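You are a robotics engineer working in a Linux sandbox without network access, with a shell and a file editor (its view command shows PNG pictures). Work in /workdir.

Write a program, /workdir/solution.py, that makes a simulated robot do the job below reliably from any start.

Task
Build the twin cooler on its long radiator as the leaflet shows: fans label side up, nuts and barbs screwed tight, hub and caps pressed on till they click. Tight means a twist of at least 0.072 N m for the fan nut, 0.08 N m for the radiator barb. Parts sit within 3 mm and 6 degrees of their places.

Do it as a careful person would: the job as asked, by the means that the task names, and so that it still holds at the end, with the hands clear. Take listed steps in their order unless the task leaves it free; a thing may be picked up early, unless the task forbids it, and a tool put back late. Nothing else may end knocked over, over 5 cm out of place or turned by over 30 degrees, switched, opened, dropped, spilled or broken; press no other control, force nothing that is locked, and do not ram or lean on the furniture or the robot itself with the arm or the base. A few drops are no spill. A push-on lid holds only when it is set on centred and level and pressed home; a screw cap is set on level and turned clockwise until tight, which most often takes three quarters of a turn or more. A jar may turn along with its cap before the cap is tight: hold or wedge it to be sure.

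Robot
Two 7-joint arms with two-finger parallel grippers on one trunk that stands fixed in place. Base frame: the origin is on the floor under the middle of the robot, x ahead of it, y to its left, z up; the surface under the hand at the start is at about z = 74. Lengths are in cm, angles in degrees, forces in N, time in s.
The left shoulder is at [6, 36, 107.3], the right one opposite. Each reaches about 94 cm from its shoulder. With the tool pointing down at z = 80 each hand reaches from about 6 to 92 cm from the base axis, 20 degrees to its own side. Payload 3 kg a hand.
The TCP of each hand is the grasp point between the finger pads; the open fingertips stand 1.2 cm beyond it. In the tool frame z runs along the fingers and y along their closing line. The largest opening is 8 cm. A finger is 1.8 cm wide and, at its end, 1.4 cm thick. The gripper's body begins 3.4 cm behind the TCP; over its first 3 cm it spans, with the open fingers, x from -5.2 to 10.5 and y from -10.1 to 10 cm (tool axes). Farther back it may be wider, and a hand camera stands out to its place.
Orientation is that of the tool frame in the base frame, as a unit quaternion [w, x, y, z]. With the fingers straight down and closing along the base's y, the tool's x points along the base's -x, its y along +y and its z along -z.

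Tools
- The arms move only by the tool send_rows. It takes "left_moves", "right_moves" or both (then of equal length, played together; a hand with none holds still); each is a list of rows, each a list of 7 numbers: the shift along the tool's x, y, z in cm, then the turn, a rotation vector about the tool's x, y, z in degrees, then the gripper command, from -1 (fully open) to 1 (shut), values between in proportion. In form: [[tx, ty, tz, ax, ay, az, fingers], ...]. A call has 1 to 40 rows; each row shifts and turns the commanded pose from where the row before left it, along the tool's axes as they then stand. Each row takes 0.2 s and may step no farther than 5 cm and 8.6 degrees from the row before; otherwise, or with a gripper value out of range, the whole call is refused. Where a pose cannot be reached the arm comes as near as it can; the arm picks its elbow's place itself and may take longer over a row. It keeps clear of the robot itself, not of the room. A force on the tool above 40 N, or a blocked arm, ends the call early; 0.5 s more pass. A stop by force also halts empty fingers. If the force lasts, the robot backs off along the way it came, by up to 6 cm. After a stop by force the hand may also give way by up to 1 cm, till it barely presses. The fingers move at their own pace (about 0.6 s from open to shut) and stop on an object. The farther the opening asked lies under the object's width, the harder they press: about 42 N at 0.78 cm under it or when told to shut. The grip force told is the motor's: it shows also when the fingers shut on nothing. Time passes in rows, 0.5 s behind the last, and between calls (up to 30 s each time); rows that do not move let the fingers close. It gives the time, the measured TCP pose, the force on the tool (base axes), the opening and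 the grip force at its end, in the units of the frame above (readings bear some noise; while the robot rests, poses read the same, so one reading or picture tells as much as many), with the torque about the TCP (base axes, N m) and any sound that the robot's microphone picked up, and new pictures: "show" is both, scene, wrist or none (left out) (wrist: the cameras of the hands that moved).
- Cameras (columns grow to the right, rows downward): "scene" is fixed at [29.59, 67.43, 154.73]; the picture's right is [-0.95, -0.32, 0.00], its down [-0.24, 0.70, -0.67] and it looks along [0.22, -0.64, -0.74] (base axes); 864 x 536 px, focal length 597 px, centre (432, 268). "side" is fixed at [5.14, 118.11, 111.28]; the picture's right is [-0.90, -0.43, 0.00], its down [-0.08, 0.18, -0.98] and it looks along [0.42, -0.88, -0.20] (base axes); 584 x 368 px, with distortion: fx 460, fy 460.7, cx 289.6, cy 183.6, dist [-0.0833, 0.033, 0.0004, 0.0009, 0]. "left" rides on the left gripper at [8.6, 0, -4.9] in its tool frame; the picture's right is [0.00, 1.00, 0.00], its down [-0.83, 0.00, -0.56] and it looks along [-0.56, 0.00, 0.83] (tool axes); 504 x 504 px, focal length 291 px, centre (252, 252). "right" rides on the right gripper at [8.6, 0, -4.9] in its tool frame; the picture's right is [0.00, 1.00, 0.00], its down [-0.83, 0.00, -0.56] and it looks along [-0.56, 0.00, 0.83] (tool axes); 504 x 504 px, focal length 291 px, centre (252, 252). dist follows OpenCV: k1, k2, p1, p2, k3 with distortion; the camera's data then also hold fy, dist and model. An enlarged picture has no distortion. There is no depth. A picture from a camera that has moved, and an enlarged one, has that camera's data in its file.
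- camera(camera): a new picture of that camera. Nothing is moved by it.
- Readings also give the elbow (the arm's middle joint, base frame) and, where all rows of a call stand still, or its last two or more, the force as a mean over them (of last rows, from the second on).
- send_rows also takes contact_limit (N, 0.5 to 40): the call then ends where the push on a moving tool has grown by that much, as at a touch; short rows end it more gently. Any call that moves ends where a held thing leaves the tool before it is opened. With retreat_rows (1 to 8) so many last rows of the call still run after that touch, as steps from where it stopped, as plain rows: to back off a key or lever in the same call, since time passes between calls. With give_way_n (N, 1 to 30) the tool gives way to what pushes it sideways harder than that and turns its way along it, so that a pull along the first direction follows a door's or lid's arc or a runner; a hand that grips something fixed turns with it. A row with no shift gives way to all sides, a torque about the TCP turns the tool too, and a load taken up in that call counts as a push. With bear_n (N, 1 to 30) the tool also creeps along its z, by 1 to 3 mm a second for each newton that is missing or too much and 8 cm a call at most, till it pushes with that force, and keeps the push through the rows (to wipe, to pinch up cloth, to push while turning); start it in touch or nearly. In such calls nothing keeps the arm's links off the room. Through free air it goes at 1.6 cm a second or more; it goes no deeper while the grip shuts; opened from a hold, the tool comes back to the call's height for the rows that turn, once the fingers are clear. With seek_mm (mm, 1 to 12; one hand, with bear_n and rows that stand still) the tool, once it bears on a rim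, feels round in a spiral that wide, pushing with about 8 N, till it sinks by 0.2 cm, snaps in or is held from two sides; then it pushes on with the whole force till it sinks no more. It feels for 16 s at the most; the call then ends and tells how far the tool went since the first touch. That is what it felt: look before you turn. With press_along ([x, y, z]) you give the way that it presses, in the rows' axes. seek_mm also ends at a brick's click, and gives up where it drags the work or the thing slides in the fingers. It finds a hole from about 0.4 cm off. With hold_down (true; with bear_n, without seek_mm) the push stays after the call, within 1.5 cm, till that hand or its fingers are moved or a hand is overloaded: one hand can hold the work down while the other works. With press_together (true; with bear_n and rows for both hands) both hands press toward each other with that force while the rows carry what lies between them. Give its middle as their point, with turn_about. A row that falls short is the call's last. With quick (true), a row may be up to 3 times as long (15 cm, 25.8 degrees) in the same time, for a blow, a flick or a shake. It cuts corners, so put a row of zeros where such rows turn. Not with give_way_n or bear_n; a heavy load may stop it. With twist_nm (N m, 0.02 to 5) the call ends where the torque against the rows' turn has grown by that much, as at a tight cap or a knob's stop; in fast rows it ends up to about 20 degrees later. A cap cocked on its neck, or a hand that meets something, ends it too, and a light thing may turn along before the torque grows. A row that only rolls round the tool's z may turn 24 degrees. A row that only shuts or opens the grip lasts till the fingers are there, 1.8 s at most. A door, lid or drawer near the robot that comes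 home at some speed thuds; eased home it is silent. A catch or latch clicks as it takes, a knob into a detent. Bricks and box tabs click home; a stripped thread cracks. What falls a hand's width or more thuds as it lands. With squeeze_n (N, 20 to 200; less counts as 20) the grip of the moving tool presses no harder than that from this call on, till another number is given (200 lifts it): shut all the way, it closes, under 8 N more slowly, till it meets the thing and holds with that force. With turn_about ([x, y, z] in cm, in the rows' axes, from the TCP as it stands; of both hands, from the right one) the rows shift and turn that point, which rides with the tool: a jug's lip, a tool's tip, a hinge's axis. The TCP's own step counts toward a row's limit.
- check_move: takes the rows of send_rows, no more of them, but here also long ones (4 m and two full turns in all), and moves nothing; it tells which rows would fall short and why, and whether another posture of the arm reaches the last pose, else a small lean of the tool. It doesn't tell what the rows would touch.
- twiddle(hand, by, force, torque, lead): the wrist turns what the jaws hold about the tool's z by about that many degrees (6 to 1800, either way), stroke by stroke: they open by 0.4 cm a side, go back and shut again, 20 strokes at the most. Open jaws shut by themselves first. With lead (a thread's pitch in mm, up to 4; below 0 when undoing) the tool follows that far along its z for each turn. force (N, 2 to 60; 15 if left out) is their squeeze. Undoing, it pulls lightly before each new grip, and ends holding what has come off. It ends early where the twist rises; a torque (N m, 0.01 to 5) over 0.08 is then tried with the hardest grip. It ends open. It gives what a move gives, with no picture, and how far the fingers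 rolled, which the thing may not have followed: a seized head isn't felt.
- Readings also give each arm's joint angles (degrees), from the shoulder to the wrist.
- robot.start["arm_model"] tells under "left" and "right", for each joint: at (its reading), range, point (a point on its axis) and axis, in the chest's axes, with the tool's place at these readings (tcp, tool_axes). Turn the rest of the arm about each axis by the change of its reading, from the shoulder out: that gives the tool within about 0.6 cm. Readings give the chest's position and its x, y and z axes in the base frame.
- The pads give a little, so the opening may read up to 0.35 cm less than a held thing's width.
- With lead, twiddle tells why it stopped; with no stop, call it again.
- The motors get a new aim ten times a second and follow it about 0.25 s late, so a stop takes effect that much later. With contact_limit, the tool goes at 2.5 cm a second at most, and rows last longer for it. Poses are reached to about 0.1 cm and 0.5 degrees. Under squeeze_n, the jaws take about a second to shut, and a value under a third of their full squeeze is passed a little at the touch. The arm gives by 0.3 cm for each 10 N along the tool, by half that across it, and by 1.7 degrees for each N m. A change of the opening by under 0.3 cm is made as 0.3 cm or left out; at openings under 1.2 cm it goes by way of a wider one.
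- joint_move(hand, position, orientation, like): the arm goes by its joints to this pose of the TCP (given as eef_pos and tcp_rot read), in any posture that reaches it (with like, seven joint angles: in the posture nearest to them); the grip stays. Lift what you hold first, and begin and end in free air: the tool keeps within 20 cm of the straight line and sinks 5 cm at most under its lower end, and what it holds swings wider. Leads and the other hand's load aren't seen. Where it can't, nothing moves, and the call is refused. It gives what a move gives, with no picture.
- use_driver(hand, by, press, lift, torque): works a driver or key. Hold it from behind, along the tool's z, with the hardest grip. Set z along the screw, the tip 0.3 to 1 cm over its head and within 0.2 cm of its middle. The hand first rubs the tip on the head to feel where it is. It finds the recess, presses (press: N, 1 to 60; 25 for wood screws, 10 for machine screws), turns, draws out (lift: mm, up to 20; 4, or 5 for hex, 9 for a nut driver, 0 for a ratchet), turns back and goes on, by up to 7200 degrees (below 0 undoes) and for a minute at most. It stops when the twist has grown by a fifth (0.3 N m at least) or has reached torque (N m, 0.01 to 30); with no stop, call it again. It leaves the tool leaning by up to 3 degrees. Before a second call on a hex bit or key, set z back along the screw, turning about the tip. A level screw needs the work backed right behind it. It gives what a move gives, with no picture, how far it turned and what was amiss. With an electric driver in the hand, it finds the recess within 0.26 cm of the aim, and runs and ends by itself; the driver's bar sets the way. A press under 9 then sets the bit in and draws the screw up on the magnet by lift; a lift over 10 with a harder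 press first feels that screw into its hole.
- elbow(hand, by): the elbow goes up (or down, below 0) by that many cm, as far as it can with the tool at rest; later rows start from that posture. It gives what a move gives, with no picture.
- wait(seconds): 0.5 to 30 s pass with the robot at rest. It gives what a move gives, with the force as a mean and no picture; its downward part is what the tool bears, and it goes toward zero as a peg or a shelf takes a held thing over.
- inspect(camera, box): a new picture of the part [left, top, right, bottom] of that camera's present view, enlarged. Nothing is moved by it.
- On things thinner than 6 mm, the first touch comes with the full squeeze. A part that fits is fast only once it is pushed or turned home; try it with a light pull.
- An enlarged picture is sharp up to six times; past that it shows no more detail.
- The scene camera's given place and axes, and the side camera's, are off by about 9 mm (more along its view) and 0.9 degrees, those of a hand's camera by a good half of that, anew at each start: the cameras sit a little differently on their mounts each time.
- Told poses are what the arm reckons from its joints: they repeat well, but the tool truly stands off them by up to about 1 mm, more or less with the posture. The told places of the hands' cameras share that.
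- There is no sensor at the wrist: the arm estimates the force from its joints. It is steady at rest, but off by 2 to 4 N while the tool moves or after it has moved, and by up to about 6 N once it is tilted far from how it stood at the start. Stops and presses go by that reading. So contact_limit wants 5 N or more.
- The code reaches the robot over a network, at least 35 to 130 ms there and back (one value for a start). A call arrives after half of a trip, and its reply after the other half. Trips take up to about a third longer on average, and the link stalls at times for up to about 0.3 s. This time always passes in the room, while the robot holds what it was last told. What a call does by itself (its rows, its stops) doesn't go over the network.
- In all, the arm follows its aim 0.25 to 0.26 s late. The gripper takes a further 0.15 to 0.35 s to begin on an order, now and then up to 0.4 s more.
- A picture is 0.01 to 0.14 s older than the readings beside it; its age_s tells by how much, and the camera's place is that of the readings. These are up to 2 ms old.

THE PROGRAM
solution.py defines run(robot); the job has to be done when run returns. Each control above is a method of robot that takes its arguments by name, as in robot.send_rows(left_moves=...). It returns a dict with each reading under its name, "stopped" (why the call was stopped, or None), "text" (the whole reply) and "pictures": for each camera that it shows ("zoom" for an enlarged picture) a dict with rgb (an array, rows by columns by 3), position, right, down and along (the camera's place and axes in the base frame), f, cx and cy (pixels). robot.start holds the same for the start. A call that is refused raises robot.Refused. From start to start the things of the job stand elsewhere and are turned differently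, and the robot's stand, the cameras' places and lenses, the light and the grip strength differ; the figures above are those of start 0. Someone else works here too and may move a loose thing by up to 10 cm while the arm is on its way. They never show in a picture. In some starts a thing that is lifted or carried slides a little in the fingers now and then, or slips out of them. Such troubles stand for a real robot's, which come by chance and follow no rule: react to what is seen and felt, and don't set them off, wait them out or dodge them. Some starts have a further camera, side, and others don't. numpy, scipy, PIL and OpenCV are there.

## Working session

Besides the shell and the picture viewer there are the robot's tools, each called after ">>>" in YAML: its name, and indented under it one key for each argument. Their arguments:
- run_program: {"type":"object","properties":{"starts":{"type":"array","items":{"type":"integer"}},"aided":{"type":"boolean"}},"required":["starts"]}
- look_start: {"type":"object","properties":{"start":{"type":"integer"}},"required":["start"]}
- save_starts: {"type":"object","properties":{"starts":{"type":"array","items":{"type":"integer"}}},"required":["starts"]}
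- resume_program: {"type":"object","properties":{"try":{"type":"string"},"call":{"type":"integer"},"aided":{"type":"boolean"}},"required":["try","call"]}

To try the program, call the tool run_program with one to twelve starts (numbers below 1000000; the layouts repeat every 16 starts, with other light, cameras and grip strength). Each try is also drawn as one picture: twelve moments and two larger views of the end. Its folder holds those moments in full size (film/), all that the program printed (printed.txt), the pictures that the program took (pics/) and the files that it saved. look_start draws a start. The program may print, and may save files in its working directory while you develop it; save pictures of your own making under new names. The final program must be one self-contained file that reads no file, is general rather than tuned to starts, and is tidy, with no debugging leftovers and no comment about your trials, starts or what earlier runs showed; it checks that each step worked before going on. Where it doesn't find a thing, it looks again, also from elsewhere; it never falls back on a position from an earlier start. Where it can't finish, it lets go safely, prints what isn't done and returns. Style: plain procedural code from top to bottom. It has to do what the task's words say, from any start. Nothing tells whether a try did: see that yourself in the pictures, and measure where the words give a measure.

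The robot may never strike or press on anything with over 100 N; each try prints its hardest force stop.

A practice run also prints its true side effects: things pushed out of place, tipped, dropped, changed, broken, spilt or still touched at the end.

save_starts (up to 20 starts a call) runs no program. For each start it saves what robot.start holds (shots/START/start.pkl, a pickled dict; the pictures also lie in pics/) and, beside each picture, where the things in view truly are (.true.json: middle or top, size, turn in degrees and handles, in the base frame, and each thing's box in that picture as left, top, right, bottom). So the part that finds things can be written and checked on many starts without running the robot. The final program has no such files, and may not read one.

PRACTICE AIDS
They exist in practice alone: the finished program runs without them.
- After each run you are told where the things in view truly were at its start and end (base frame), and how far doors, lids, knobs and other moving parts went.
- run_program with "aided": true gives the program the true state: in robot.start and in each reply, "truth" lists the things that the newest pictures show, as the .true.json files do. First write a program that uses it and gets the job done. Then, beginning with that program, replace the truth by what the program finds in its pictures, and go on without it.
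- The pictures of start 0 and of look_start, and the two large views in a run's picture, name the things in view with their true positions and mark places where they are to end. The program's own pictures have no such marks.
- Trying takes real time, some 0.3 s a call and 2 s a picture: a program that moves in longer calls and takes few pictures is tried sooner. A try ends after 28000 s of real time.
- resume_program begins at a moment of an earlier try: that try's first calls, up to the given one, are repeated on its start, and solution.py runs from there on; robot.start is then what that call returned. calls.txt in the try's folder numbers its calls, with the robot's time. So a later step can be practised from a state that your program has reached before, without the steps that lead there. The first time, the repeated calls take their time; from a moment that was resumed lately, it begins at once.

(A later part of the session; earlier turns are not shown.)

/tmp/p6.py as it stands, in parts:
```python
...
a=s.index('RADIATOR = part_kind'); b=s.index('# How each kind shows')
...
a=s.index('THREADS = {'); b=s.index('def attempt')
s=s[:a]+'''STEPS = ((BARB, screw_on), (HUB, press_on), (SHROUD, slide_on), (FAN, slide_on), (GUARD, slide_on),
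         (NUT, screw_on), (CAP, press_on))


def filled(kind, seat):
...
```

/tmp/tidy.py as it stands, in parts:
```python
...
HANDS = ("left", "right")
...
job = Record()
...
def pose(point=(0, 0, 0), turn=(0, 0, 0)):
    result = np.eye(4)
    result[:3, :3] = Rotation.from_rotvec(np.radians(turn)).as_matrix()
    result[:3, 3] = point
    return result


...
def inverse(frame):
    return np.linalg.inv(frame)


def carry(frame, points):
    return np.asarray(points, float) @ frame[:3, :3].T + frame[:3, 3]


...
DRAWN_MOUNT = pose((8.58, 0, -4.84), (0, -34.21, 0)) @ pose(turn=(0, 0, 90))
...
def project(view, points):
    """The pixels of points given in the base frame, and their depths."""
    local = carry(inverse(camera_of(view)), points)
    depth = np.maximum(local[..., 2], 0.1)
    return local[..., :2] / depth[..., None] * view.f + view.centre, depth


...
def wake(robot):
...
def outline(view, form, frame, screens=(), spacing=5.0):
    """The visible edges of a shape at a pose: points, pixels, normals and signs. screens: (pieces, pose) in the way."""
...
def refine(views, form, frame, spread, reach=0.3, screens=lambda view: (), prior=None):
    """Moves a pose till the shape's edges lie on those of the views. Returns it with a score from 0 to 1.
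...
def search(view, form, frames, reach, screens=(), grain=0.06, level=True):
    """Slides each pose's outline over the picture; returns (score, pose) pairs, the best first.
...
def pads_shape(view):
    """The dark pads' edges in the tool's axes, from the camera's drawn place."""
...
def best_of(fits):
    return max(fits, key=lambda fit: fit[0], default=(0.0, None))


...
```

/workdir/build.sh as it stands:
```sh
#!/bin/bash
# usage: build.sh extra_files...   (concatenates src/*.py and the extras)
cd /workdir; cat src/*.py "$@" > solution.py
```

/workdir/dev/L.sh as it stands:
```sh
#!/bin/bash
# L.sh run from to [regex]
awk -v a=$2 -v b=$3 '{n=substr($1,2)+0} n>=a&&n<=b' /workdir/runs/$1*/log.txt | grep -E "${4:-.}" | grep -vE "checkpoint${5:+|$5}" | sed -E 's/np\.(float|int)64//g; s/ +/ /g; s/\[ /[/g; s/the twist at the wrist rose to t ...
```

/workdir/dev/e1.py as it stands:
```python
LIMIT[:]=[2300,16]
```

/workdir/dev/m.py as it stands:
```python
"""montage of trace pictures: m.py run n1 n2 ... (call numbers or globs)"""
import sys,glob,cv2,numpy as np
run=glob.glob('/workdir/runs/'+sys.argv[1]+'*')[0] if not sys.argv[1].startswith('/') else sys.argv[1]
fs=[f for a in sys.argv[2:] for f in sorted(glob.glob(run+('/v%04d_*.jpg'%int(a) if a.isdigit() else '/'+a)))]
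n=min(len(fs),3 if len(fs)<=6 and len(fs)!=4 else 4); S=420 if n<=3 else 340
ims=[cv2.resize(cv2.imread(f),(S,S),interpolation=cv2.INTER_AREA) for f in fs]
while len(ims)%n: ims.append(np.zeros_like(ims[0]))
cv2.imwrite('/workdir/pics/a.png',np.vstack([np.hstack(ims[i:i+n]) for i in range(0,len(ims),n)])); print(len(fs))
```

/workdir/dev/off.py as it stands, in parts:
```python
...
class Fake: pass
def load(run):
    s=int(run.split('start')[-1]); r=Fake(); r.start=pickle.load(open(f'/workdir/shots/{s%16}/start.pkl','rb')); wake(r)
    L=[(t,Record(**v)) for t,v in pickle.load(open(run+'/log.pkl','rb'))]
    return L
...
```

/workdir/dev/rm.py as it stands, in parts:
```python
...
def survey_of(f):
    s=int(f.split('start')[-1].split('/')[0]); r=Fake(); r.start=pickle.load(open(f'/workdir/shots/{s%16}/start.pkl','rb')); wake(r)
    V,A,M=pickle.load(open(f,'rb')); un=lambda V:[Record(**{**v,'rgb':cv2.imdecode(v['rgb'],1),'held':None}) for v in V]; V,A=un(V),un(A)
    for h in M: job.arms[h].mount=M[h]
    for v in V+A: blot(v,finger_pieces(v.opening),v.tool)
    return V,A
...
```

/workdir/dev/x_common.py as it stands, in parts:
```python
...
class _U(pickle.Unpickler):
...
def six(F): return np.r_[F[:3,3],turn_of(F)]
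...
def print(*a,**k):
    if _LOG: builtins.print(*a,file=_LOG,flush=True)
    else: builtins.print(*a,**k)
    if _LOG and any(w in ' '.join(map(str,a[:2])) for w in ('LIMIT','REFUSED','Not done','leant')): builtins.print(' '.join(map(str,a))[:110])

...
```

```bash
cd /workdir; cat dev/sv.py; cat > dev/t_mounts.py <<'E'
exec(open('/workdir/dev/rm.py').read())
for d in sorted(glob.glob('/workdir/runs/02[4-7]*')+glob.glob('/workdir/runs/030*')):
    fs=sorted(glob.glob(d+'/state_*.pkl'))
    if len(fs)<2: continue
    try: n,J=_U(open(fs[1],'rb')).load()
    except Exception as e: print(d,e); continue
    print(d[-12:],*[np.round(six(pose(-DRAWN_MOUNT[:3,3])@J['arms'][h].mount@inverse(DRAWN_MOUNT)@pose(DRAWN_MOUNT[:3,3])),2).tolist()+[J['arms'][h].calibrated] for h in HANDS])
E
./build.sh dev/x_common.py dev/e1.py >/dev/null; python3 dev/t_mounts.py
```

```text
exec(open('/workdir/dev/leaf0.py').read())
N={'radiator barb':'barb','fan hub':'hub','fan shroud':'shroud','radiator fan':'fan','finger guard':'guard','fan nut':'nut','stud cap':'cap'}
def old_views(s):
    L=loadc(s); R=[v for t,v in L if t=='rad']; ahead=[R[3],R[9]]+[job.arms[h].lens for h in HANDS]
    views=[v for t,v in L if t=='quad']
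    for v in views+ahead: blot(v,finger_pieces(v.opening),v.tool)
    job.parts=[]; job.mistakes=[]
    return views,ahead
def compare(s):
    T=truth(s); bad=[]
    for t in T:
        if t['name'] in N:
            P=[p for p in job.parts if p.kind.name==N[t['name']]]
            d=min([length(middle_of(p.kind,p.frame)[:2]-t['centre'][:2]) for p in P],default=99)
            if d>0.35: bad.append((N[t['name']],t['centre'],round(d,2)))
        else: print('  rad err',carry(job.radiator,(0.6,0,0))[:2]-t['centre'][:2],round(wrap(bearing(job.radiator[:3,0])-t['yaw']),2))
    print('  found',len(job.parts),'bad',bad)
024_start128 [0.2, 0.35, 0.21, -0.18, -0.31, 0.3, True] [0.38, -0.53, 0.11, -0.12, -0.53, 0.04, True]
024_start129 [0.0, 0.21, 0.59, -0.3, 0.04, -0.32, True] [0.51, 0.18, -1.07, 0.09, -0.38, 0.11, True]
024_start130 [0.25, -0.24, -0.37, -0.78, 0.0, -0.7, True] [0.35, 0.63, -0.54, -0.22, -0.29, -0.24, True]
024_start131 [-0.35, 0.36, 0.21, 0.15, 0.2, 0.02, True] [0.24, -0.22, -0.03, 0.96, -0.25, -0.0, True]
024_start132 [0.49, 0.07, -0.03, 0.15, 0.53, 0.47, True] [0.23, -0.05, -0.62, -0.15, -0.35, -0.34, True]
024_start133 [0.31, -0.08, -0.44, -0.08, 0.33, -0.86, True] [-0.17, 0.03, 0.66, -0.01, -0.33, -0.16, True]
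024_start135 [-0.58, -0.22, 0.46, 0.14, 0.68, 0.31, True] [0.14, 0.25, 0.87, 0.09, -0.1, 0.01, True]
024_start137 [-0.35, -0.22, 0.22, -0.07, 0.15, -0.3, True] [0.01, -0.12, 0.76, 0.03, 0.46, 0.27, True]
024_start138 [0.44, 0.11, -0.3, 0.11, -0.07, 0.37, True] [-0.36, 0.03, 0.19, -0.14, -0.22, 0.16, True]
024_start139 [-0.21, 0.29, 0.03, 0.35, -0.29, -0.49, True] [0.4, 0.18, -0.22, 0.11, -0.2, -0.59, True]
024_start140 [0.01, 0.32, -0.07, 0.22, -0.2, 0.03, True] [-0.56, 0.17, 0.09, -0.23, -0.71, 0.18, True]
024_start141 [-0.68, 0.11, 0.61, 0.77, 0.09, 0.35, True] [-0.05, -0.03, -0.36, 0.0, -0.18, 0.27, True]
026_start139 [-0.21, 0.29, 0.03, 0.35, -0.29, -0.49, True] [0.4, 0.18, -0.22, 0.11, -0.2, -0.59, True]
027_start144 [-0.0, 0.29, -0.24, -0.08, 0.72, -0.23, True] [-0.19, 0.01, -0.04, 0.53, 0.41, -0.03, True]
027_start146 [-0.24, -0.03, 0.5, -0.5, 0.32, 0.03, True] [0.25, 0.05, -0.31, -0.48, -0.11, 0.01, True]
027_start147 [0.41, 0.05, 0.24, -0.28, -0.18, 0.05, True] [0.28, 0.14, 0.35, -0.09, 0.51, -0.13, True]
027_start148 [0.85, -0.24, -0.82, -0.05, 0.07, 0.31, True] [-0.82, -0.1, 0.95, 0.02, -0.06, -0.4, True]
027_start149 [0.6, -0.32, -0.21, 0.12, -0.1, 0.25, True] [0.19, -0.27, -0.4, -0.35, 0.04, 0.01, True]
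027_start150 [-0.57, 0.29, 0.58, 0.16, 0.6, -0.41, True] [0.1, 0.35, -0.11, 0.28, -0.06, 0.35, True]
027_start151 [-0.11, 0.1, -0.24, 0.22, -0.01, -0.19, True] [0.64, -0.05, 0.07, 0.34, -0.28, 0.21, True]
027_start154 [-0.09, -0.3, -0.41, 0.11, 0.15, 0.4, True] [-0.06, 0.44, 0.48, -0.38, 0.18, -0.29, True]
027_start155 [-0.15, 0.11, -0.79, 0.35, 0.23, 0.33, True] [-0.01, -0.1, -0.09, 0.29, 0.01, 0.53, True]
027_start158 [0.18, -0.11, -0.2, 0.18, -0.27, -0.15, True] [0.01, 0.16, 0.62, 0.33, -0.9, -0.08, True]
027_start159 [-0.27, -0.24, 0.14, -0.52, 0.05, -0.25, True] [0.07, -0.04, 0.03, -0.23, -0.3, 0.01, True]
030_start160 [-0.45, -0.12, 0.73, -0.18, -0.12, 0.14, True] [0.3, 0.3, -0.35, -0.19, -0.09, 0.43, True]
030_start161 [-0.23, -0.37, -0.7, 0.32, 0.16, -0.68, True] [-0.84, -0.36, 1.09, -0.81, 0.45, -2.25, False]
030_start162 [0.23, -0.11, -0.41, 0.76, -0.27, -0.33, True] [0.67, 0.02, -0.77, -0.31, 0.5, 0.3, True]
030_start165 [-0.97, -0.45, 0.32, 0.27, -0.54, 0.13, True] [-0.14, 0.14, -0.24, -0.14, -0.19, 0.07, True]
030_start166 [0.38, -0.1, -0.67, -0.17, 0.3, 0.15, True] [-0.03, 0.29, 0.1, 0.11, -0.63, -0.07, True]
030_start167 [-0.01, -0.47, -0.3, -0.41, 0.24, -0.24, True] [0.42, 0.05, -0.31, -0.19, 0.38, 0.47, True]
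030_start168 [0.68, -0.49, -0.37, -0.35, -0.02, 0.16, True] [-0.7, 0.21, 0.05, 0.27, -0.49, 0.39, True]
030_start169 [-0.36, -0.1, -0.02, 0.15, -0.21, -0.71, True] [-0.61, 0.31, 0.12, -0.17, -0.4, -0.39, True]
030_start170 [-0.53, -0.34, 0.06, 0.48, -0.19, -0.07, True] [-0.1, -0.43, -0.26, -0.64, -0.1, -0.01, True]
030_start172 [0.38, -0.3, -0.12, 0.12, 0.19, 0.39, True] [0.24, 0.21, 0.48, 0.45, -0.3, -0.11, True]
030_start173 [0.26, 0.22, 0.09, 0.01, -0.42, 0.09, True] [-0.06, -0.01, 0.43, -0.13, -0.21, -0.19, True]
030_start174 [0.18, 0.01, -1.36, 0.45, -0.15, -0.03, True] [-0.21, 0.19, 0.1, 0.47, -0.19, -0.35, True]
```

```bash
cd /workdir; sed -n 28,72p runs/030_start161/calls.txt | awk '{printf "%s:%s ", $1,$4}'; echo; ls runs/030_start161/pics | grep png | sed -n 1,70p | tr '\n' ' '; cat runs/030_start161/pics/038*.json | head -c 900
```

```text
28:joint_move 29:camera 30:joint_move 31:joint_move 32:inspect 33:inspect 34:inspect 35:inspect 36:send_rows 37:camera 38:inspect 39:inspect 40:send_rows 41:inspect 42:joint_move 43:send_rows 44:inspect 45:inspect 46:inspect 47:inspect 48:send_rows 49:camera 50:inspect 51:inspect 52:send_rows 53:inspect 54:joint_move 55:send_rows 56:inspect 57:inspect 58:inspect 59:inspect 60:send_rows 61:camera 62:inspect 63:inspect 64:send_rows 65:inspect 66:joint_move 67:send_rows 68:camera 69:joint_move 70:camera 71:joint_move 72:send_rows 
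000_left.png 000_right.png 000_scene.png 000_side.png 006_zoom.png 007_zoom.png 008_zoom.png 009_zoom.png 011_left.png 012_zoom.png 013_zoom.png 015_zoom.png 019_zoom.png 020_zoom.png 021_zoom.png 022_zoom.png 024_zoom.png 025_zoom.png 026_zoom.png 027_zoom.png 030_left.png 032_left.png 036_zoom.png 037_zoom.png 038_zoom.png 039_zoom.png 041_right.png 042_zoom.png 043_zoom.png 046_zoom.png 049_zoom.png 050_zoom.png 051_zoom.png 052_zoom.png 055_right.png 056_zoom.png 057_zoom.png 059_zoom.png 063_zoom.png 064_zoom.png 065_zoom.png 066_zoom.png 068_right.png 069_zoom.png 070_zoom.png 072_zoom.png 076_right.png 078_right.png 083_zoom.png 093_zoom.png 101_zoom.png 105_right.png 106_zoom.png 116_zoom.png 126_zoom.png 132_zoom.png 138_zoom.png 142_right.png 143_zoom.png 151_zoom.png 159_zoom.png 164_zoom.png 171_zoom.png 176_right.png 177_zoom.png 182_zoom.png 190_zoom.png 197_zoom.png 202_zoom.png 207_zoom.png {"position": [43.8, -39.96, 116.01], "right": [0.0018, 1.0, -0.0016], "down": [1.0, -0.0017, 0.0042], "along": [0.0042, -0.0016, -1.0], "f": 543.3, "cx": 470.4, "cy": 153.1, "age_s": 0.096}
```

```bash
cd /workdir; cat > dev/cal.py <<'E'
exec(open('/workdir/dev/rm.py').read())
import json
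from PIL import Image
def pic(f):
    j=json.load(open(f[:-4]+'.json')); j['rgb']=np.array(Image.open(f).convert('RGB')); return j
def cal_sets(d):
    """(hand, views) for each calibration in a run folder"""
    fs=sorted(glob.glob(d+'/pics/0[0-9][0-9]_*.png'))[4:]; calls=[l.split()[3] for l in open(d+'/calls.txt')][:100]
    idx=[i for i,c in enumerate(calls) if c in('camera','inspect')]; out=[]
    for k,i in enumerate(idx[:len(fs)-3]):
        if calls[i-1:i+5]==['send_rows','camera','inspect','inspect','send_rows','inspect']:
            hand=fs[k].split('_')[-1][:-4]; V=[]
            for f,w in zip(fs[k:k+4],(8,8,8,1.6)):
                p=pic(f); V.append(Record(hand=hand,rgb=p['rgb'],f=p['f'],tool=np.eye(4),centre=np.array([p['cx'],p['cy']])-0.5,opening=w,held=None))
            out.append((hand,V))
    return out
def rel(m): return np.round(six(pose(-DRAWN_MOUNT[:3,3])@m@inverse(DRAWN_MOUNT)@pose(DRAWN_MOUNT[:3,3])),2)
def draw(v,frame):
    im=(255*(v.rgb/255.)**0.7).astype(np.uint8)
    for p in outline(v,pads_shape(v),frame,(),spacing=8).pixels: cv2.circle(im,tuple(np.round(p*16).astype(int).tolist()),18,(0,255,0),-1,cv2.LINE_AA,4)
    return cv2.resize(im,(340,340),interpolation=cv2.INTER_AREA)[...,::-1]
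def old_fit(hand,views):
    job.arms[hand].mount, at, fits = DRAWN_MOUNT, DRAWN_MOUNT[:3, 3], []
    starts = [pose(at * share) for share in np.arange(0.86, 1.15, 0.02)]
    for _, frame in search(views[0], pads_shape(views[0]), starts, 2.2, grain=0.05, level=False)[:5]:
        for some, reach in ((views[:1], 0.2), (views, 0.15)):
            frame, score = refine(some, pads_shape, frame, [0.5] * 3 + [0.4] * 3, reach, prior=pose(at))
        fits.append((score, frame))
    return fits
mount_of=lambda frame: pose(DRAWN_MOUNT[:3,3])@inverse(frame)@DRAWN_MOUNT
r=Fake(); r.start=pickle.load(open('/workdir/shots/1/start.pkl','rb')); wake(r)
E
cat > dev/t_cal.py <<'E'
exec(open('/workdir/dev/cal.py').read())
rows=[]
for hand,V in cal_sets('/workdir/runs/030_start161'):
    fits=old_fit(hand,V); print(hand,[(round(s,2),rel(mount_of(f)).tolist()) for s,f in fits][:5])
    rows.append(np.hstack([draw(v,best_of(fits)[1]) for v in V]))
cv2.imwrite('/workdir/pics/a.png',np.vstack(rows[1:]))
E
python3 dev/t_cal.py
```

```text
left [(0.92, [-0.23, -0.38, -0.72, 0.32, 0.21, -0.68]), (0.92, [-0.23, -0.38, -0.72, 0.32, 0.21, -0.68]), (0.92, [-0.23, -0.38, -0.72, 0.32, 0.21, -0.68]), (0.44, [-0.61, 0.16, -0.53, 2.77, 0.84, 2.06]), (0.92, [-0.23, -0.38, -0.72, 0.32, 0.21, -0.68])]
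right [(0.38, [-0.93, -0.24, 0.95, -1.0, 1.26, -1.3]), (0.41, [-0.04, 1.11, 0.58, 0.98, -0.3, 1.9]), (0.29, [-0.67, 0.41, 0.49, -0.44, 3.13, 0.43]), (0.3, [-0.52, 0.81, 0.69, 0.22, 1.39, 2.07]), (0.3, [0.37, 0.58, -0.08, -1.83, 1.18, -1.31])]
right [(0.29, [-0.78, 0.45, 0.84, 0.74, 1.87, 1.02]), (0.34, [-0.1, 1.13, 0.77, 1.83, 0.72, 1.65]), (0.34, [-0.1, 1.13, 0.77, 1.84, 0.74, 1.65]), (0.32, [-0.29, 0.3, 0.89, -0.46, -0.13, -0.67]), (0.32, [0.25, 0.81, 0.61, 0.01, 0.19, -0.31])]
right [(0.45, [-0.86, -0.26, 1.03, -0.51, 0.89, -1.77]), (0.33, [-0.03, -0.94, 0.99, -1.22, 0.06, -0.21]), (0.27, [-0.25, 0.0, 1.03, -0.11, -0.58, -2.38]), (0.27, [-0.25, 0.01, 1.03, -0.11, -0.57, -2.38]), (0.32, [0.57, -1.16, 0.76, -0.37, -0.43, 0.44])]
```

View /workdir/pics/a.png

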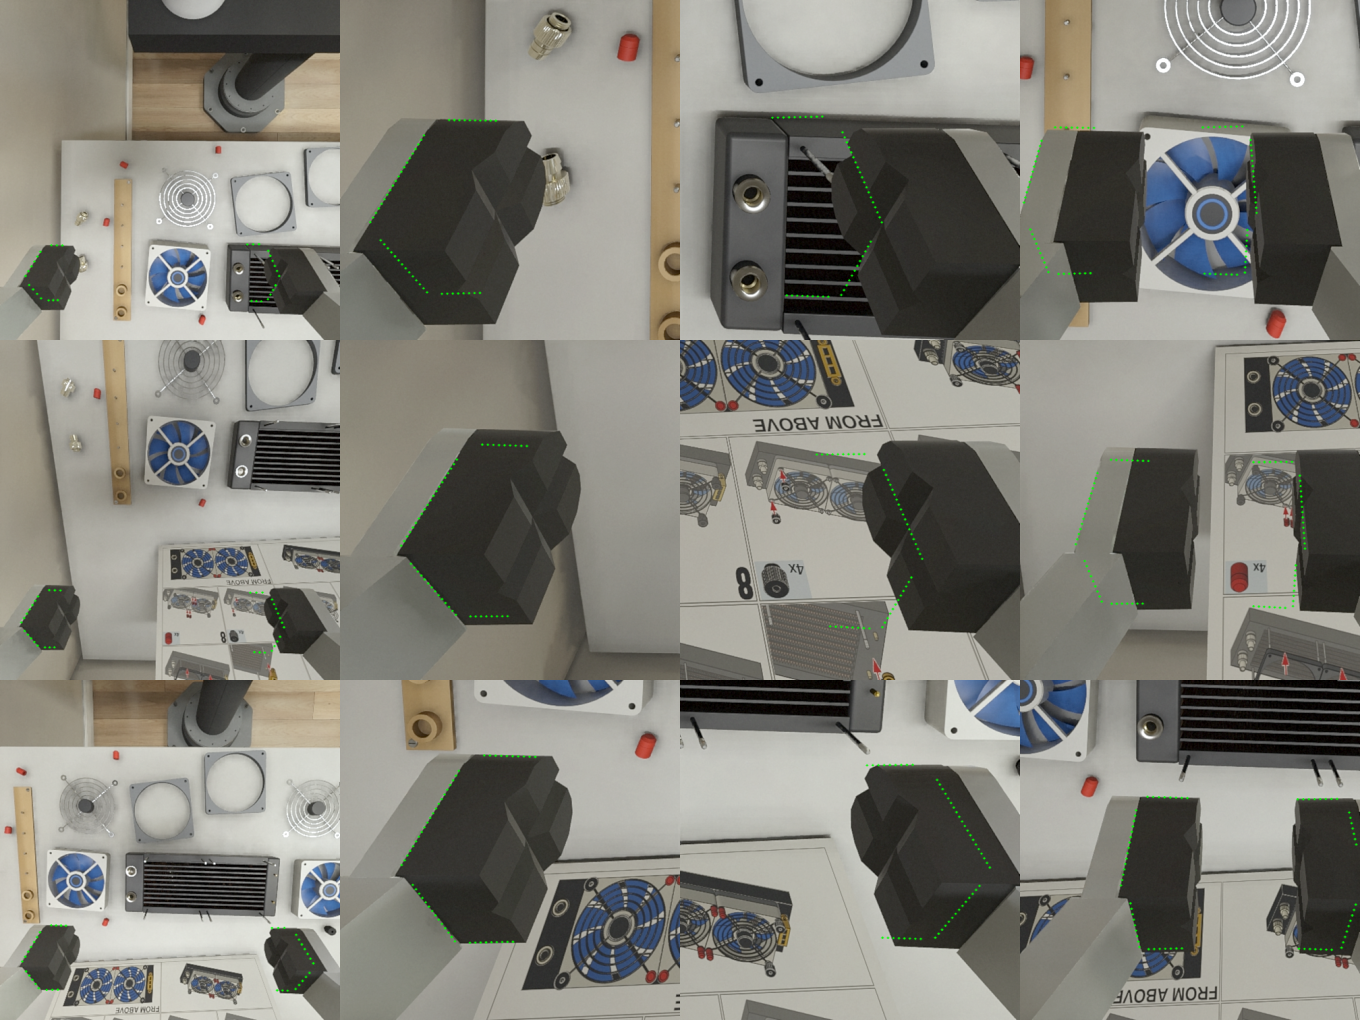

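```bash
cd /workdir; cat > dev/t_cal.py <<'E'
exec(open('/workdir/dev/cal.py').read())
import sys
from multiprocessing import Pool
def new_fit(hand,views):
    job.arms[hand].mount, at, fits = DRAWN_MOUNT, DRAWN_MOUNT[:3, 3], []
    starts = [pose(at * share) for share in np.arange(0.66, 1.35, 0.02)]
    for _, frame in search(views[0], pads_shape(views[0]), starts, 2.2, grain=0.05, level=False)[:8]:
        for some, reach in ((views[:1], 0.2), (views, 0.15)):
            frame, score = refine(some, pads_shape, frame, [0.7] * 3 + [0.4] * 3, reach, prior=pose(at))
        fits.append((score, frame))
    return fits
def one(d):
    out=[]
    for hand,V in cal_sets(d):
        o=best_of(old_fit(hand,V)); t=time.time(); F=new_fit(hand,V); n=best_of(F)
        out.append(f"{d[-12:]} {hand[0]} old {o[0]:.2f} new {n[0]:.2f} n={sum(s>n[0]-0.03 for s,_ in F)} first={F[0][0]:.2f} {rel(mount_of(n[1])).tolist()} d={np.abs(rel(mount_of(n[1]))-rel(mount_of(o[1]))).max():.2f} t={time.time()-t:.1f}")
    return out
with Pool(6) as p:
    for o in p.imap(one,sorted(glob.glob('/workdir/runs/02[47]*')+glob.glob('/workdir/runs/030*'))):
        for l in o:
            w=l.split()
            if float(w[5])<0.88 or w[6] in('n=1','n=2') or float(w[-2][2:])>0.08: print(l)
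E
nproc; time OMP_NUM_THREADS=1 python3 dev/t_cal.py
```

```text
2
024_start128 l old 0.78 new 0.78 n=5 first=0.78 [0.2, 0.44, 0.2, 0.01, -0.29, 0.67] d=0.00 t=2.7
024_start128 r old 0.75 new 0.75 n=3 first=0.75 [0.38, -0.65, 0.12, -0.39, -0.59, -0.47] d=0.00 t=1.9
024_start129 l old 0.81 new 0.81 n=2 first=0.81 [0.0, 0.22, 0.59, -0.28, 0.02, -0.29] d=0.00 t=2.7
024_start129 r old 0.86 new 0.86 n=3 first=0.86 [0.51, 0.18, -1.07, 0.09, -0.36, 0.11] d=0.01 t=1.5
024_start130 l old 0.82 new 0.82 n=5 first=0.82 [0.25, -0.24, -0.37, -0.78, -0.02, -0.71] d=0.00 t=2.7
024_start131 l old 0.73 new 0.73 n=4 first=0.73 [-0.35, 0.37, 0.22, 0.18, 0.16, 0.09] d=0.01 t=1.1
024_start132 l old 0.77 new 0.76 n=4 first=0.76 [0.49, 0.07, -0.02, 0.16, 0.51, 0.49] d=0.00 t=2.6
024_start132 r old 0.78 new 0.78 n=2 first=0.78 [0.23, -0.05, -0.63, -0.15, -0.29, -0.34] d=0.00 t=2.1
024_start133 l old 0.82 new 0.82 n=4 first=0.82 [0.31, -0.09, -0.43, -0.08, 0.32, -0.86] d=0.00 t=2.6
024_start133 r old 0.79 new 0.79 n=2 first=0.79 [-0.17, 0.0, 0.66, -0.06, -0.35, -0.27] d=0.01 t=2.2
024_start135 l old 0.82 new 0.82 n=4 first=0.82 [-0.58, -0.31, 0.46, -0.05, 0.66, -0.05] d=0.01 t=2.0
024_start135 r old 0.79 new 0.79 n=3 first=0.79 [0.14, 0.26, 0.86, 0.1, -0.05, 0.02] d=0.00 t=2.7
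024_start137 l old 0.77 new 0.77 n=3 first=0.77 [-0.36, -0.32, 0.21, -0.32, 0.22, -0.7] d=0.00 t=1.4
024_start137 r old 0.81 new 0.81 n=3 first=0.81 [0.01, -0.02, 0.76, 0.24, 0.45, 0.73] d=0.00 t=2.2
024_start138 l old 0.73 new 0.73 n=3 first=0.73 [0.45, 0.19, -0.29, 0.27, -0.18, 0.68] d=0.00 t=2.6
024_start138 r old 0.86 new 0.86 n=6 first=0.86 [-0.36, 0.03, 0.19, -0.14, -0.22, 0.16] d=0.00 t=2.1
024_start139 l old 0.69 new 0.69 n=2 first=0.69 [-0.21, 0.29, 0.04, 0.35, -0.32, -0.49] d=0.00 t=1.3
024_start139 r old 0.85 new 0.85 n=5 first=0.85 [0.4, 0.18, -0.22, 0.11, -0.21, -0.58] d=0.00 t=1.8
024_start140 l old 0.81 new 0.81 n=5 first=0.81 [0.01, 0.43, -0.06, 0.49, -0.25, 0.49] d=0.00 t=2.3
024_start140 r old 0.82 new 0.82 n=4 first=0.82 [-0.56, 0.17, 0.08, -0.23, -0.66, 0.18] d=0.00 t=2.2
024_start141 l old 0.76 new 0.76 n=3 first=0.76 [-0.68, 0.19, 0.62, 0.94, 0.07, 0.67] d=0.00 t=2.8
024_start141 r old 0.87 new 0.87 n=2 first=0.87 [-0.05, -0.03, -0.36, -0.0, -0.17, 0.27] d=0.01 t=2.0
027_start144 l old 0.86 new 0.86 n=5 first=0.86 [-0.0, 0.29, -0.24, -0.08, 0.72, -0.23] d=0.00 t=2.0
027_start144 r old 0.84 new 0.84 n=4 first=0.84 [-0.19, 0.01, -0.04, 0.53, 0.41, -0.03] d=0.00 t=2.3
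027_start146 r old 0.84 new 0.84 n=4 first=0.84 [0.25, 0.05, -0.3, -0.48, -0.13, 0.01] d=0.00 t=1.4
027_start147 l old 0.83 new 0.83 n=4 first=0.83 [0.41, 0.05, 0.22, -0.29, -0.06, 0.03] d=0.01 t=2.1
027_start148 l old 0.77 new 0.77 n=3 first=0.77 [0.85, -0.24, -0.83, -0.05, 0.12, 0.31] d=0.01 t=2.6
027_start148 r old 0.78 new 0.78 n=3 first=0.78 [-0.81, -0.1, 0.94, 0.01, -0.04, -0.42] d=0.00 t=1.8
027_start151 l old 0.84 new 0.84 n=4 first=0.84 [-0.11, 0.1, -0.26, 0.21, 0.1, -0.2] d=0.01 t=2.4
027_start151 r old 0.84 new 0.84 n=3 first=0.84 [0.64, -0.05, 0.06, 0.34, -0.23, 0.21] d=0.01 t=2.1
027_start152 l old 0.81 new 0.81 n=5 first=0.81 [0.42, 0.34, -0.84, -0.6, 0.32, 0.16] d=0.00 t=2.6
027_start152 r old 0.80 new 0.80 n=2 first=0.80 [-0.01, 0.05, 0.98, -0.5, 0.35, -0.63] d=0.00 t=1.9
027_start154 l old 0.84 new 0.84 n=3 first=0.84 [-0.09, -0.3, -0.42, 0.11, 0.21, 0.4] d=0.00 t=2.2
027_start154 r old 0.82 new 0.82 n=5 first=0.82 [-0.06, 0.52, 0.47, -0.19, 0.2, 0.08] d=0.00 t=2.8
027_start155 l old 0.84 new 0.84 n=3 first=0.84 [-0.15, 0.11, -0.79, 0.35, 0.24, 0.33] d=0.01 t=2.3
027_start155 r old 0.79 new 0.79 n=4 first=0.79 [-0.01, -0.06, -0.1, 0.38, 0.06, 0.68] d=0.00 t=2.7
027_start158 r old 0.80 new 0.80 n=3 first=0.80 [0.01, 0.16, 0.62, 0.32, -0.87, -0.1] d=0.01 t=1.4
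027_start159 l old 0.83 new 0.83 n=4 first=0.83 [-0.27, -0.24, 0.14, -0.52, 0.05, -0.25] d=0.01 t=2.9
030_start160 l old 0.76 new 0.76 n=2 first=0.76 [-0.45, -0.12, 0.73, -0.18, -0.1, 0.14] d=0.00 t=2.6
030_start160 r old 0.86 new 0.86 n=4 first=0.86 [0.3, 0.31, -0.36, -0.19, -0.05, 0.44] d=0.00 t=2.1
030_start161 r old 0.41 new 0.74 n=2 first=0.74 [-1.04, -0.14, 1.26, 0.53, 0.28, -0.6] d=2.50 t=2.2
030_start161 r old 0.34 new 0.87 n=2 first=0.87 [-1.04, -0.01, 1.26, 0.76, 0.28, 0.0] d=1.65 t=1.9
030_start161 r old 0.45 new 0.88 n=3 first=0.88 [-1.04, 0.01, 1.26, 0.81, 0.28, 0.11] d=1.88 t=0.7
030_start162 l old 0.81 new 0.81 n=6 first=0.81 [0.23, -0.12, -0.41, 0.75, -0.31, -0.35] d=0.01 t=2.1
030_start162 r old 0.85 new 0.85 n=4 first=0.85 [0.67, 0.02, -0.77, -0.32, 0.51, 0.3] d=0.00 t=2.5
030_start165 l old 0.81 new 0.81 n=5 first=0.81 [-0.97, -0.47, 0.3, 0.21, -0.46, 0.03] d=0.00 t=2.1
030_start165 r old 0.79 new 0.79 n=6 first=0.79 [-0.14, 0.13, -0.25, -0.14, -0.12, 0.06] d=0.00 t=2.6
030_start166 l old 0.81 new 0.81 n=2 first=0.81 [0.38, -0.22, -0.67, -0.45, 0.31, -0.3] d=0.00 t=2.1
030_start166 r old 0.83 new 0.83 n=2 first=0.83 [-0.03, 0.4, 0.11, 0.35, -0.69, 0.35] d=0.00 t=2.4
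030_start167 l old 0.85 new 0.85 n=4 first=0.85 [-0.01, -0.47, -0.3, -0.42, 0.27, -0.25] d=0.01 t=2.7
030_start167 r old 0.80 new 0.80 n=3 first=0.80 [0.42, 0.05, -0.31, -0.19, 0.37, 0.46] d=0.00 t=1.8
030_start168 l old 0.80 new 0.80 n=5 first=0.80 [0.68, -0.47, -0.36, -0.32, -0.08, 0.22] d=0.00 t=2.0
030_start168 r old 0.84 new 0.84 n=4 first=0.83 [-0.7, 0.21, 0.05, 0.27, -0.49, 0.39] d=0.00 t=1.9
030_start169 l old 0.79 new 0.79 n=5 first=0.79 [-0.36, -0.12, -0.04, 0.09, -0.11, -0.8] d=0.01 t=2.0
030_start169 r old 0.87 new 0.87 n=5 first=0.87 [-0.61, 0.32, 0.1, -0.16, -0.3, -0.38] d=0.00 t=1.9
030_start170 l old 0.76 new 0.76 n=3 first=0.76 [-0.53, -0.33, 0.06, 0.5, -0.21, -0.04] d=0.00 t=1.8
030_start170 r old 0.86 new 0.86 n=5 first=0.86 [-0.1, -0.43, -0.25, -0.63, -0.12, -0.01] d=0.00 t=1.9
030_start172 l old 0.86 new 0.86 n=5 first=0.86 [0.38, -0.3, -0.11, 0.13, 0.15, 0.39] d=0.00 t=1.8
030_start172 r old 0.82 new 0.82 n=2 first=0.82 [0.24, 0.21, 0.48, 0.45, -0.3, -0.11] d=0.00 t=1.2
030_start173 l old 0.78 new 0.78 n=5 first=0.78 [0.26, 0.23, 0.09, 0.02, -0.46, 0.11] d=0.00 t=1.7
030_start173 r old 0.82 new 0.82 n=5 first=0.82 [-0.06, -0.01, 0.43, -0.12, -0.24, -0.17] d=0.01 t=1.1
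030_start174 r old 0.78 new 0.78 n=4 first=0.77 [-0.21, 0.18, 0.09, 0.47, -0.17, -0.36] d=0.00 t=0.6
real	0m40.899s
user	1m11.154s
sys	0m8.693s
```

```bash
cd /workdir; W=230 dev/L.sh 030_start167 1440 1800 . "cand|ends|twiddle" | head -70
```

```text
[1441] grip cap 0.78 [-0.03 0.00 0.04 0.06 -0.86 -0.38] 90.85
[1447] grip cap 0.87 [0.01 -0.00 -0.01 -0.17 0.31 -0.20] 18.64
[1448] set [70.11 -47.35 75.93 80. 47. -0.30] False [1.6, 1.9, 2.9] 18.62
[1460] study cap 0.86 0.10 [70.02 -47.50 74.01] 0.01
[1460] study cap 0.86 0.10 [70.02 -47.50 74.01] 0.01
[1460] plan cap [('right', 0)] right ('right', 'fit', 0, (-0.86))
[1464] hover fit [70.02 -47.50 75.79 -13.03 0.01 0.00] 0.85 [0.02 -0.03 0.01 -0.01 -0.00 6.89]
[1467] shut 1.08 1.2 [-0.03 -0.01 0.00]
[1469] grip cap 0.85 [0.02 -0.00 -0.03 -0.01 0.45 -0.02] 0.48
[1473] grip cap 0.86 [-0.03 0.00 0.02 0.02 -0.09 0.16] 0.37
[1478] radiator 5 0.62 0.35 [0.05 -0.01 0.01 -0.10 -0.16 0.06] 74.07
[1478] way right [60.20 -20.62 82.49 97.59 -0.82 0.48] 10 0.30
[1480] grip cap 0.74 [0.01 0.00 -0.00 0.27 0.07 0.01] 0.09
[1485] radiator 5 0.63 0.4 [-0.01 0.05 0.00 0.14 0.10 0.02] 74.07
[1487] set on cap 0.09 True [-1.0, -0.2, -5.0]
[1487] pressed True 0.09 [-1.0, -0.2, -5.0]
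[1487] pressed True 0.09 [-1.0, -0.2, -5.0]
[1487] pressed True 0.09 [-1.0, -0.2, -5.0]
[1500] study cap 0.58 0.11 [68.81 -68.76 74.41] 70.96
[1500] study cap 0.58 0.11 [68.81 -68.76 74.41] 70.96
[1500] plan cap [('right', 0)] right ('right', 'pry', (2), (14.35))
[1509] SETBACK the right hand was stopped on its way
[1548] refind [0.39 0.39 0.39 0.39 0.38 0.39] [0.07 -0.00 -0.10 0.08 -0.19 -0.10]
[1559] study cap 0.38 0.09 [68.80 -68.76 74.42] 72.40
[1559] study cap 0.38 0.09 [68.80 -68.76 74.42] 72.40
[1559] SETBACK the cap is not where it was
[1575] near cap [68.89 -68.00 74. ] [((0.24), [68.8, -68.0, 74.8], 65)]
[1588] study cap 0.50 0.09 [68.83 -68.91 74.27] 72.02
[1588] study cap 0.50 0.09 [68.83 -68.91 74.27] 72.02
[1588] plan cap [('right', 0)] right ('right', 'pry', (2), (15.31))
[1593] SETBACK the right hand was stopped on its way
[1630] refind [0.39 0.39 0.38 0.39 0.37 0.38] [0.00 0.05 -0.00 -0.00 -0.00 -0.08]
[1639] study cap 0.67 0.10 [68.84 -68.72 74.45] 69.99
[1639] study cap 0.67 0.10 [68.84 -68.72 74.45] 69.99
[1639] plan cap [('right', 0)] right ('right', 'pry', (2), (15.09))
[1644] SETBACK the right hand was stopped on its way
[1681] refind [0.38 0.38 0.39 0.39 0.38 0.25] [-0.01 0.03 0. -0. 0.00 -0.00]
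[1692] study cap 0.39 0.09 [68.83 -68.76 74.37] 72.27
[1692] study cap 0.39 0.09 [68.83 -68.76 74.37] 72.27
[1692] SETBACK the cap is not where it was
[1708] near cap [68.89 -68.00 74. ] [((0.11), [68.8, -68.0, 74.8], 64)]
[1742] refind [0.39 0.39 0.39 0.39 0.39 0.39] [0.03 -0.04 0.00 0.00 0. 0.03]
[1753] study cap 0.63 0.10 [68.83 -68.76 74.32] 71.06
[1753] study cap 0.63 0.10 [68.83 -68.76 74.32] 71.06
[1753] plan cap [('right', 0)] right ('right', 'pry', (2), (17.81))
[1761] SETBACK the right hand was stopped on its way
[1799] refind [0.38 0.38 0.38 0.38 0.38 0.26] [-0.01 -0.00 -0.00 -0. -0.00 -0.02]
```

```bash
cd /workdir; W=230 dev/L.sh 030_start167 1 2400 "cand cap|corner|study cap" | head -32; W=330 dev/L.sh 030_start167 1488 1512; sed -n 1500,1512p runs/030_start167/calls.txt;  python3 dev/m.py 030_start167 1500 1559 1639
```

```text
[56] corner 1.31 [38.17 -67.84 74. 0. 0. 0. ]
[56] cand cap [72.8 -62. ] 0.99 0.56 90.0
[56] cand cap [53.8 -60. ] 0.99 0.52 90.00
[56] cand cap [57. -64.4] 0.98 0.54 90.00
[56] cand cap [77.4 -31. ] 0.96 0.52 89.99
[267] cand cap [72.8 -62. ] 1.0 0.54 90.0
[267] cand cap [53.8 -60. ] 0.99 0.42 90.00
[267] cand cap [77.4 -31. ] 0.97 0.52 0.00
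[267] cand cap [68.8 -67.4] 0.24 0.58 0.00
[1201] study cap 0.66 0.11 [77.87 -30.79 74.65] 89.98
[1201] study cap 0.66 0.11 [77.87 -30.79 74.65] 89.98
[1228] study cap 0.83 0.08 [70.10 -43.16 74.61] 90.00
[1228] study cap 0.83 0.08 [70.10 -43.16 74.61] 90.00
[1259] study cap 0.51 0.10 [69.94 -46.19 74.01] 0.01
[1259] study cap 0.51 0.10 [69.94 -46.19 74.01] 0.01
[1301] study cap 0.85 0.08 [72.82 -61.35 74.68] 90.00
[1301] study cap 0.85 0.08 [72.82 -61.35 74.68] 90.00
[1331] study cap 0.64 0.08 [69.96 -47.20 74.59] 89.97
[1331] study cap 0.64 0.08 [69.96 -47.20 74.59] 89.97
[1362] study cap 0.59 0.10 [70.03 -47.70 74.02] 0.00
[1362] study cap 0.59 0.10 [70.03 -47.70 74.02] 0.00
[1401] study cap 0.68 0.11 [53.13 -59.93 74.63] 89.98
[1401] study cap 0.68 0.11 [53.13 -59.93 74.63] 89.98
[1431] study cap 0.75 0.09 [69.17 -48.08 74.60] 89.97
[1431] study cap 0.75 0.09 [69.17 -48.08 74.60] 89.97
[1460] study cap 0.86 0.10 [70.02 -47.50 74.01] 0.01
[1460] study cap 0.86 0.10 [70.02 -47.50 74.01] 0.01
[1500] study cap 0.58 0.11 [68.81 -68.76 74.41] 70.96
[1500] study cap 0.58 0.11 [68.81 -68.76 74.41] 70.96
[1548] cand cap [68.8 -67.4] 0.19 0.57 0.00
[1559] study cap 0.38 0.09 [68.80 -68.76 74.42] 72.40
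[1559] study cap 0.38 0.09 [68.80 -68.76 74.42] 72.40
[1500] ends 0.58 0.49 0.39 -0.35
[1500] study cap 0.58 0.11 [68.81 -68.76 74.41] 70.96
[1500] study cap 0.58 0.11 [68.81 -68.76 74.41] 70.96
[1500] plan cap [('right', 0)] right ('right', 'pry', (2), (14.35))
[1509] SETBACK the right hand was stopped on its way
1500 2781.3 s inspect
1501 2786.8 s send_rows
1502 2788.0 s joint_move
1503 2791.4 s joint_move
1504 2793.5 s joint_move
1505 2796.1 s send_rows
1506 2797.4 s send_rows
1507 2798.7 s send_rows
1508 2799.9 s send_rows
1509 2801.1 s send_rows
1510 2802.5 s send_rows
1511 2804.0 s send_rows
1512 2805.6 s send_rows
6
```

View /workdir/pics/a.png

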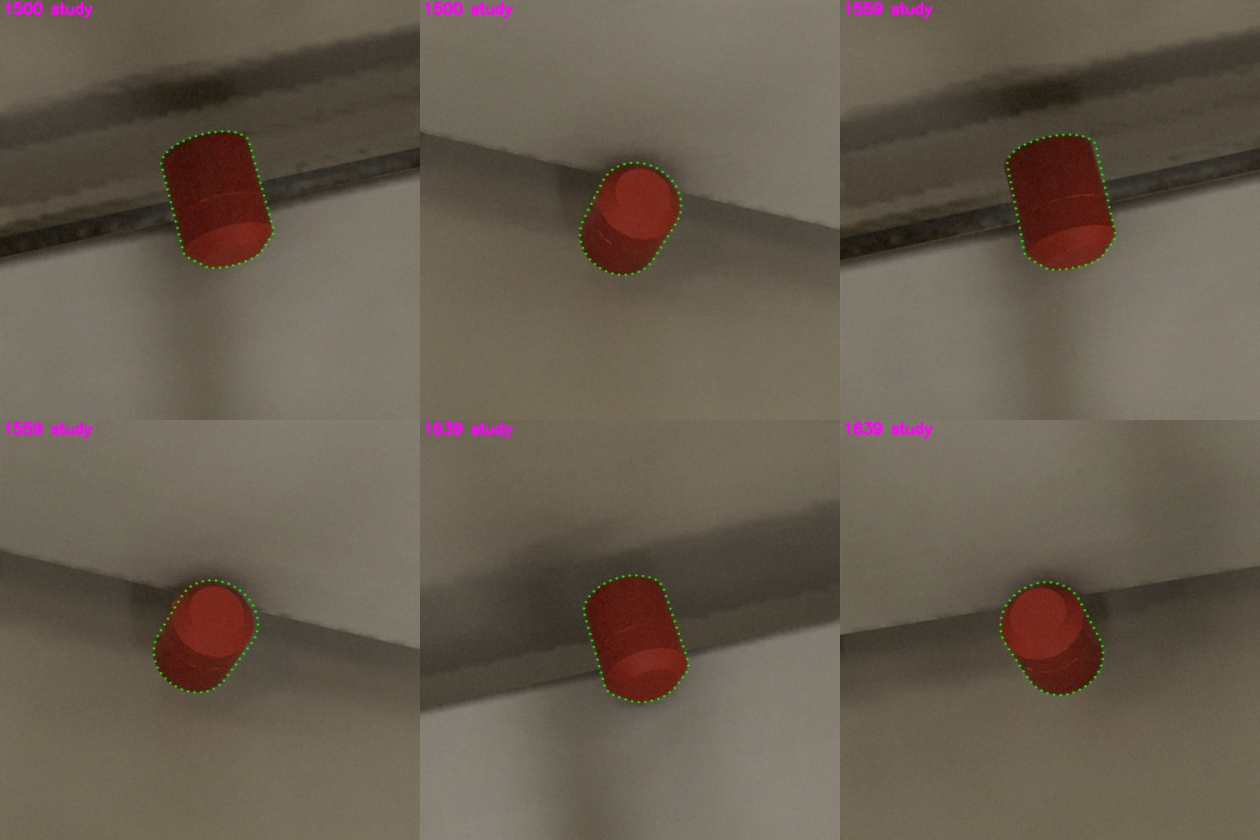

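```bash
cd /workdir; W=330 dev/L.sh 030_start167 56 262 . "twiddle|ends|cand (fan|guard|shroud|nut|hub)" | cut -c1-260; sed -n 220,234p runs/030_start167/calls.txt
```

```text
[56] radiator fits [0.48 0.86 0.48 0.86 0.48 0.85 0.67 0.85 0.36 0.85 0.48 0.86 ]
[56] leaflet 0.23 [82.17 -17.21 73.92 0. 0. 6. ] [83.13 -17.73 73.89 0.01 -0.01 6.22]
[56] corner 1.31 [38.17 -67.84 74. 0. 0. 0. ]
[56] strip 0.65 [60.56 18.03 73.95 -0.08 -0.06 0.01]
[56] strip 0.56 [60.54 -54.94 74.05 0.14 0.07 -0.13]
[56] cand cap [72.8 -62. ] 0.99 0.56 90.0
[56] cand cap [53.8 -60. ] 0.99 0.52 90.00
[56] cand cap [57. -64.4] 0.98 0.54 90.00
[56] cand cap [77.4 -31. ] 0.96 0.52 89.99
[56] cand barb [44.2 -58.6] 0.93 0.47 90.01
[56] cand barb [48.6 -62.8] 0.87 0.25 90.00
[56] cand barb [42.8 47.4] 0.48 0.26 89.99
[56] cand barb [83.4 59.4] 0.46 0.13 90.00
[56] cand barb [83.4 50. ] 0.45 0.17 90.0
[68] study barb 0.56 0.17 [47.55 -62.83 75.03] 90.00
[68] study barb 0.56 0.17 [47.55 -62.83 75.03] 90.00
[68] plan barb [('right', 0)] right ('right', 'shift', (2), (11.66))
[76] hover shift [48.80 -63.44 75.51 64.76 45. 0. ] 0.65 [0.01 -0.05 0.01 -0.01 -0.15 -2.87]
[79] shut 2.9 2.85 [0.05 -0.02 0.05]
[81] grip barb 0.72 [-0.01 0.00 -0.00 0.95 0.59 1.13] 88.28
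[87] grip barb 0.60 [-0.21 -0.02 0.16 -0.68 -0.39 -1.56] 91.87
[88] set [62.18 -47.69 75.75 60. 44.75 1.67] False [1.7, 1.4, 2.8] 91.86
[99] study barb 0.50 0.18 [60.96 -46.94 74.95] 89.96
[99] study barb 0.50 0.18 [60.96 -46.94 74.95] 89.96
[99] plan barb [('right', 0)] right ('right', 'turn', (1), (3.88))
[103] hover turn [62.14 -48.00 75.51 137.97 -25. 0. ] 0.38 [-0.02 -0.02 0.01 0.07 -0.04 -12.49]
[106] shut 1.85 2.0 [0.01 -0.03 -0.00]
[108] grip barb 0.56 [0.01 -0.00 -0.02 -0.27 0.30 -0.05] 89.62
[114] grip barb 0.61 [0.05 0.00 -0.02 0.31 -0.38 0.01] 17.65
[115] set [69.76 -47.58 75.80 120. 47. -0.26] False [0.2, 1.6, 3.3] 17.62
[126] study barb 0.41 0.15 [69.74 -47.46 74.04] 0.08
[126] study barb 0.41 0.15 [69.74 -47.46 74.04] 0.08
[126] plan barb [('right', 0)] right ('right', 'fit', 0, (-0.85))
[131] hover fit [69.74 -47.46 75.79 -14.13 0.03 0.07] 0.58 [0.00 -0.01 -0.02 0.01 -0.09 2.24]
[134] shut 1.89 2.0 [-0.02 0.01 -0.02]
[136] grip barb 0.73 [0.00 -0.00 -0.00 0.02 -0.37 -0.18 ] 0.43
[140] grip barb 0.71 [0.00 0.00 -0.00 -0.23 -0.41 -0.07] 0.46
[145] radiator 5 0.61 0.70 [0.03 -0.07 0.07 0.15 -0.01 -0.05] 74.00
[145] way right [62.99 -34.31 78.90 6.67 0.24 0.02 ] 110 1.22
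[147] grip barb 0.74 [-0.00 -0.00 0.00 0.21 0.18 0.01] 0.26
[152] radiator 5 0.52 0.63 [0.02 0.01 0.00 0.00 -0.08 -0.18] 74.00
[154] set on barb 0.39 False [0.6, -0.1, 2.1]
[190] study barb 0.52 0.17 [44.87 -59.41 75.02] 89.99
[190] study barb 0.52 0.17 [44.87 -59.41 75.02] 89.99
[190] plan barb [('right', 0)] right ('right', 'shift', (2), (9.86))
[197] hover shift [43.62 -58.70 75.54 68.54 30. 0. ] 0.60 [0.00 0.01 -0.01 0.05 -0.12 -5.76]
[200] shut 2.8 2.85 [-0.01 -0.00 -0.00]
[202] grip barb 0.80 [0.05 0.00 -0.01 -0.58 0.20 -0.99] 88.86
[205] NOT ARRIVED right [2.89 -1.79 2.21 6.21 -0.26 -11.67] [1.0, 2.1, 0.8] ['time: 372.2', 'heard: thud', 'stopped (right hand): the held thing left the tool; the commanded pose is now the measured one']
[205] SETBACK the barb slipped out
[215] near barb [50.15 -56.72 74.4 ] [((0.34), [58.9, -67.1, 75.0], 90), ((0.13), [62.1, -68.8, 74.5], 91), ((0.12), [54.5, -60.4, 74.6], 87)]
[226] study barb 0.57 0.18 [58.01 -65.89 75.07] 90.01
[226] study barb 0.57 0.18 [58.01 -65.89 75.07] 90.01
[226] plan barb [('right', 0)] right ('right', 'pry', (2), (14.8))
[231] SETBACK the right hand was stopped on its way
220 406.0 s send_rows
221 406.9 s send_rows
222 408.2 s joint_move
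223 411.7 s joint_move
224 412.9 s joint_move
225 414.6 s send_rows
226 414.7 s inspect
227 422.3 s send_rows
228 423.1 s send_rows
229 426.4 s joint_move
230 429.0 s send_rows
231 430.2 s send_rows
232 431.0 s send_rows
233 432.6 s send_rows
234 434.7 s joint_move
```

```bash
cd /workdir; cat > dev/t_wall.py <<'E'
exec(open('/workdir/dev/rm.py').read())
ims=[]
for s in (160,162,165,167,168,169,170,174):
    d=f'/workdir/runs/030_start{s}'; V,A=survey_of(sorted(glob.glob(d+'/survey_*.pkl'))[0]); M={h:job.arms[h].mount for h in HANDS}
    n,J=_U(open(sorted(glob.glob(d+'/state_*.pkl'))[1],'rb')).load(); C=J['corner']
    v=V[12]; im=(255*(v.rgb/255.)**0.7).astype(np.uint8)
    for gap,col in ((0,(255,0,0)),(1,(0,255,0)),(2.2,(0,0,255))):
        for x in np.arange(-70,0,6):
            p=project(v,carry(C,(x,-gap,-74)))[0]; cv2.circle(im,tuple(np.round(p*16).astype(int).tolist()),14,col,-1,cv2.LINE_AA,4)
    for x in np.arange(0,10,1):
        p=project(v,carry(C,(x,0,0)))[0]; cv2.circle(im,tuple(np.round(p*16).astype(int).tolist()),14,(255,0,0),-1,cv2.LINE_AA,4)
    p=project(v,carry(C,(-30,-1,-74)))[0].astype(int); print(s,six(C),p,im.shape)
    crop=im[max(0,p[1]-90):max(0,p[1]-90)+170,p[0]-60:p[0]+60]
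    ims.append(cv2.resize(crop,(340,480),interpolation=cv2.INTER_CUBIC)[...,::-1])
cv2.imwrite('/workdir/pics/a.png',np.vstack([np.hstack(ims[:4]),np.hstack(ims[4:])]))
E
python3 dev/t_wall.py
```

```text
160 [ 33.219 -57.874  74.      0.      0.      0.   ] [379 277] (504, 504, 3)
162 [ 22.954 -52.772  74.      0.      0.      0.   ] [402 240] (504, 504, 3)
165 [ 28.213 -62.871  74.      0.      0.      0.   ] [356 251] (504, 504, 3)
167 [ 38.17  -67.843  74.      0.      0.      0.   ] [333 307] (504, 504, 3)
168 [ 28.121 -67.806  74.      0.      0.      0.   ] [337 244] (504, 504, 3)
169 [ 38.014 -52.981  74.      0.      0.      0.   ] [399 292] (504, 504, 3)
170 [ 28.194 -53.015  74.      0.      0.      0.   ] [399 251] (504, 504, 3)
174 [ 33.267 -62.816  74.      0.      0.      0.   ] [361 273] (504, 504, 3)
```

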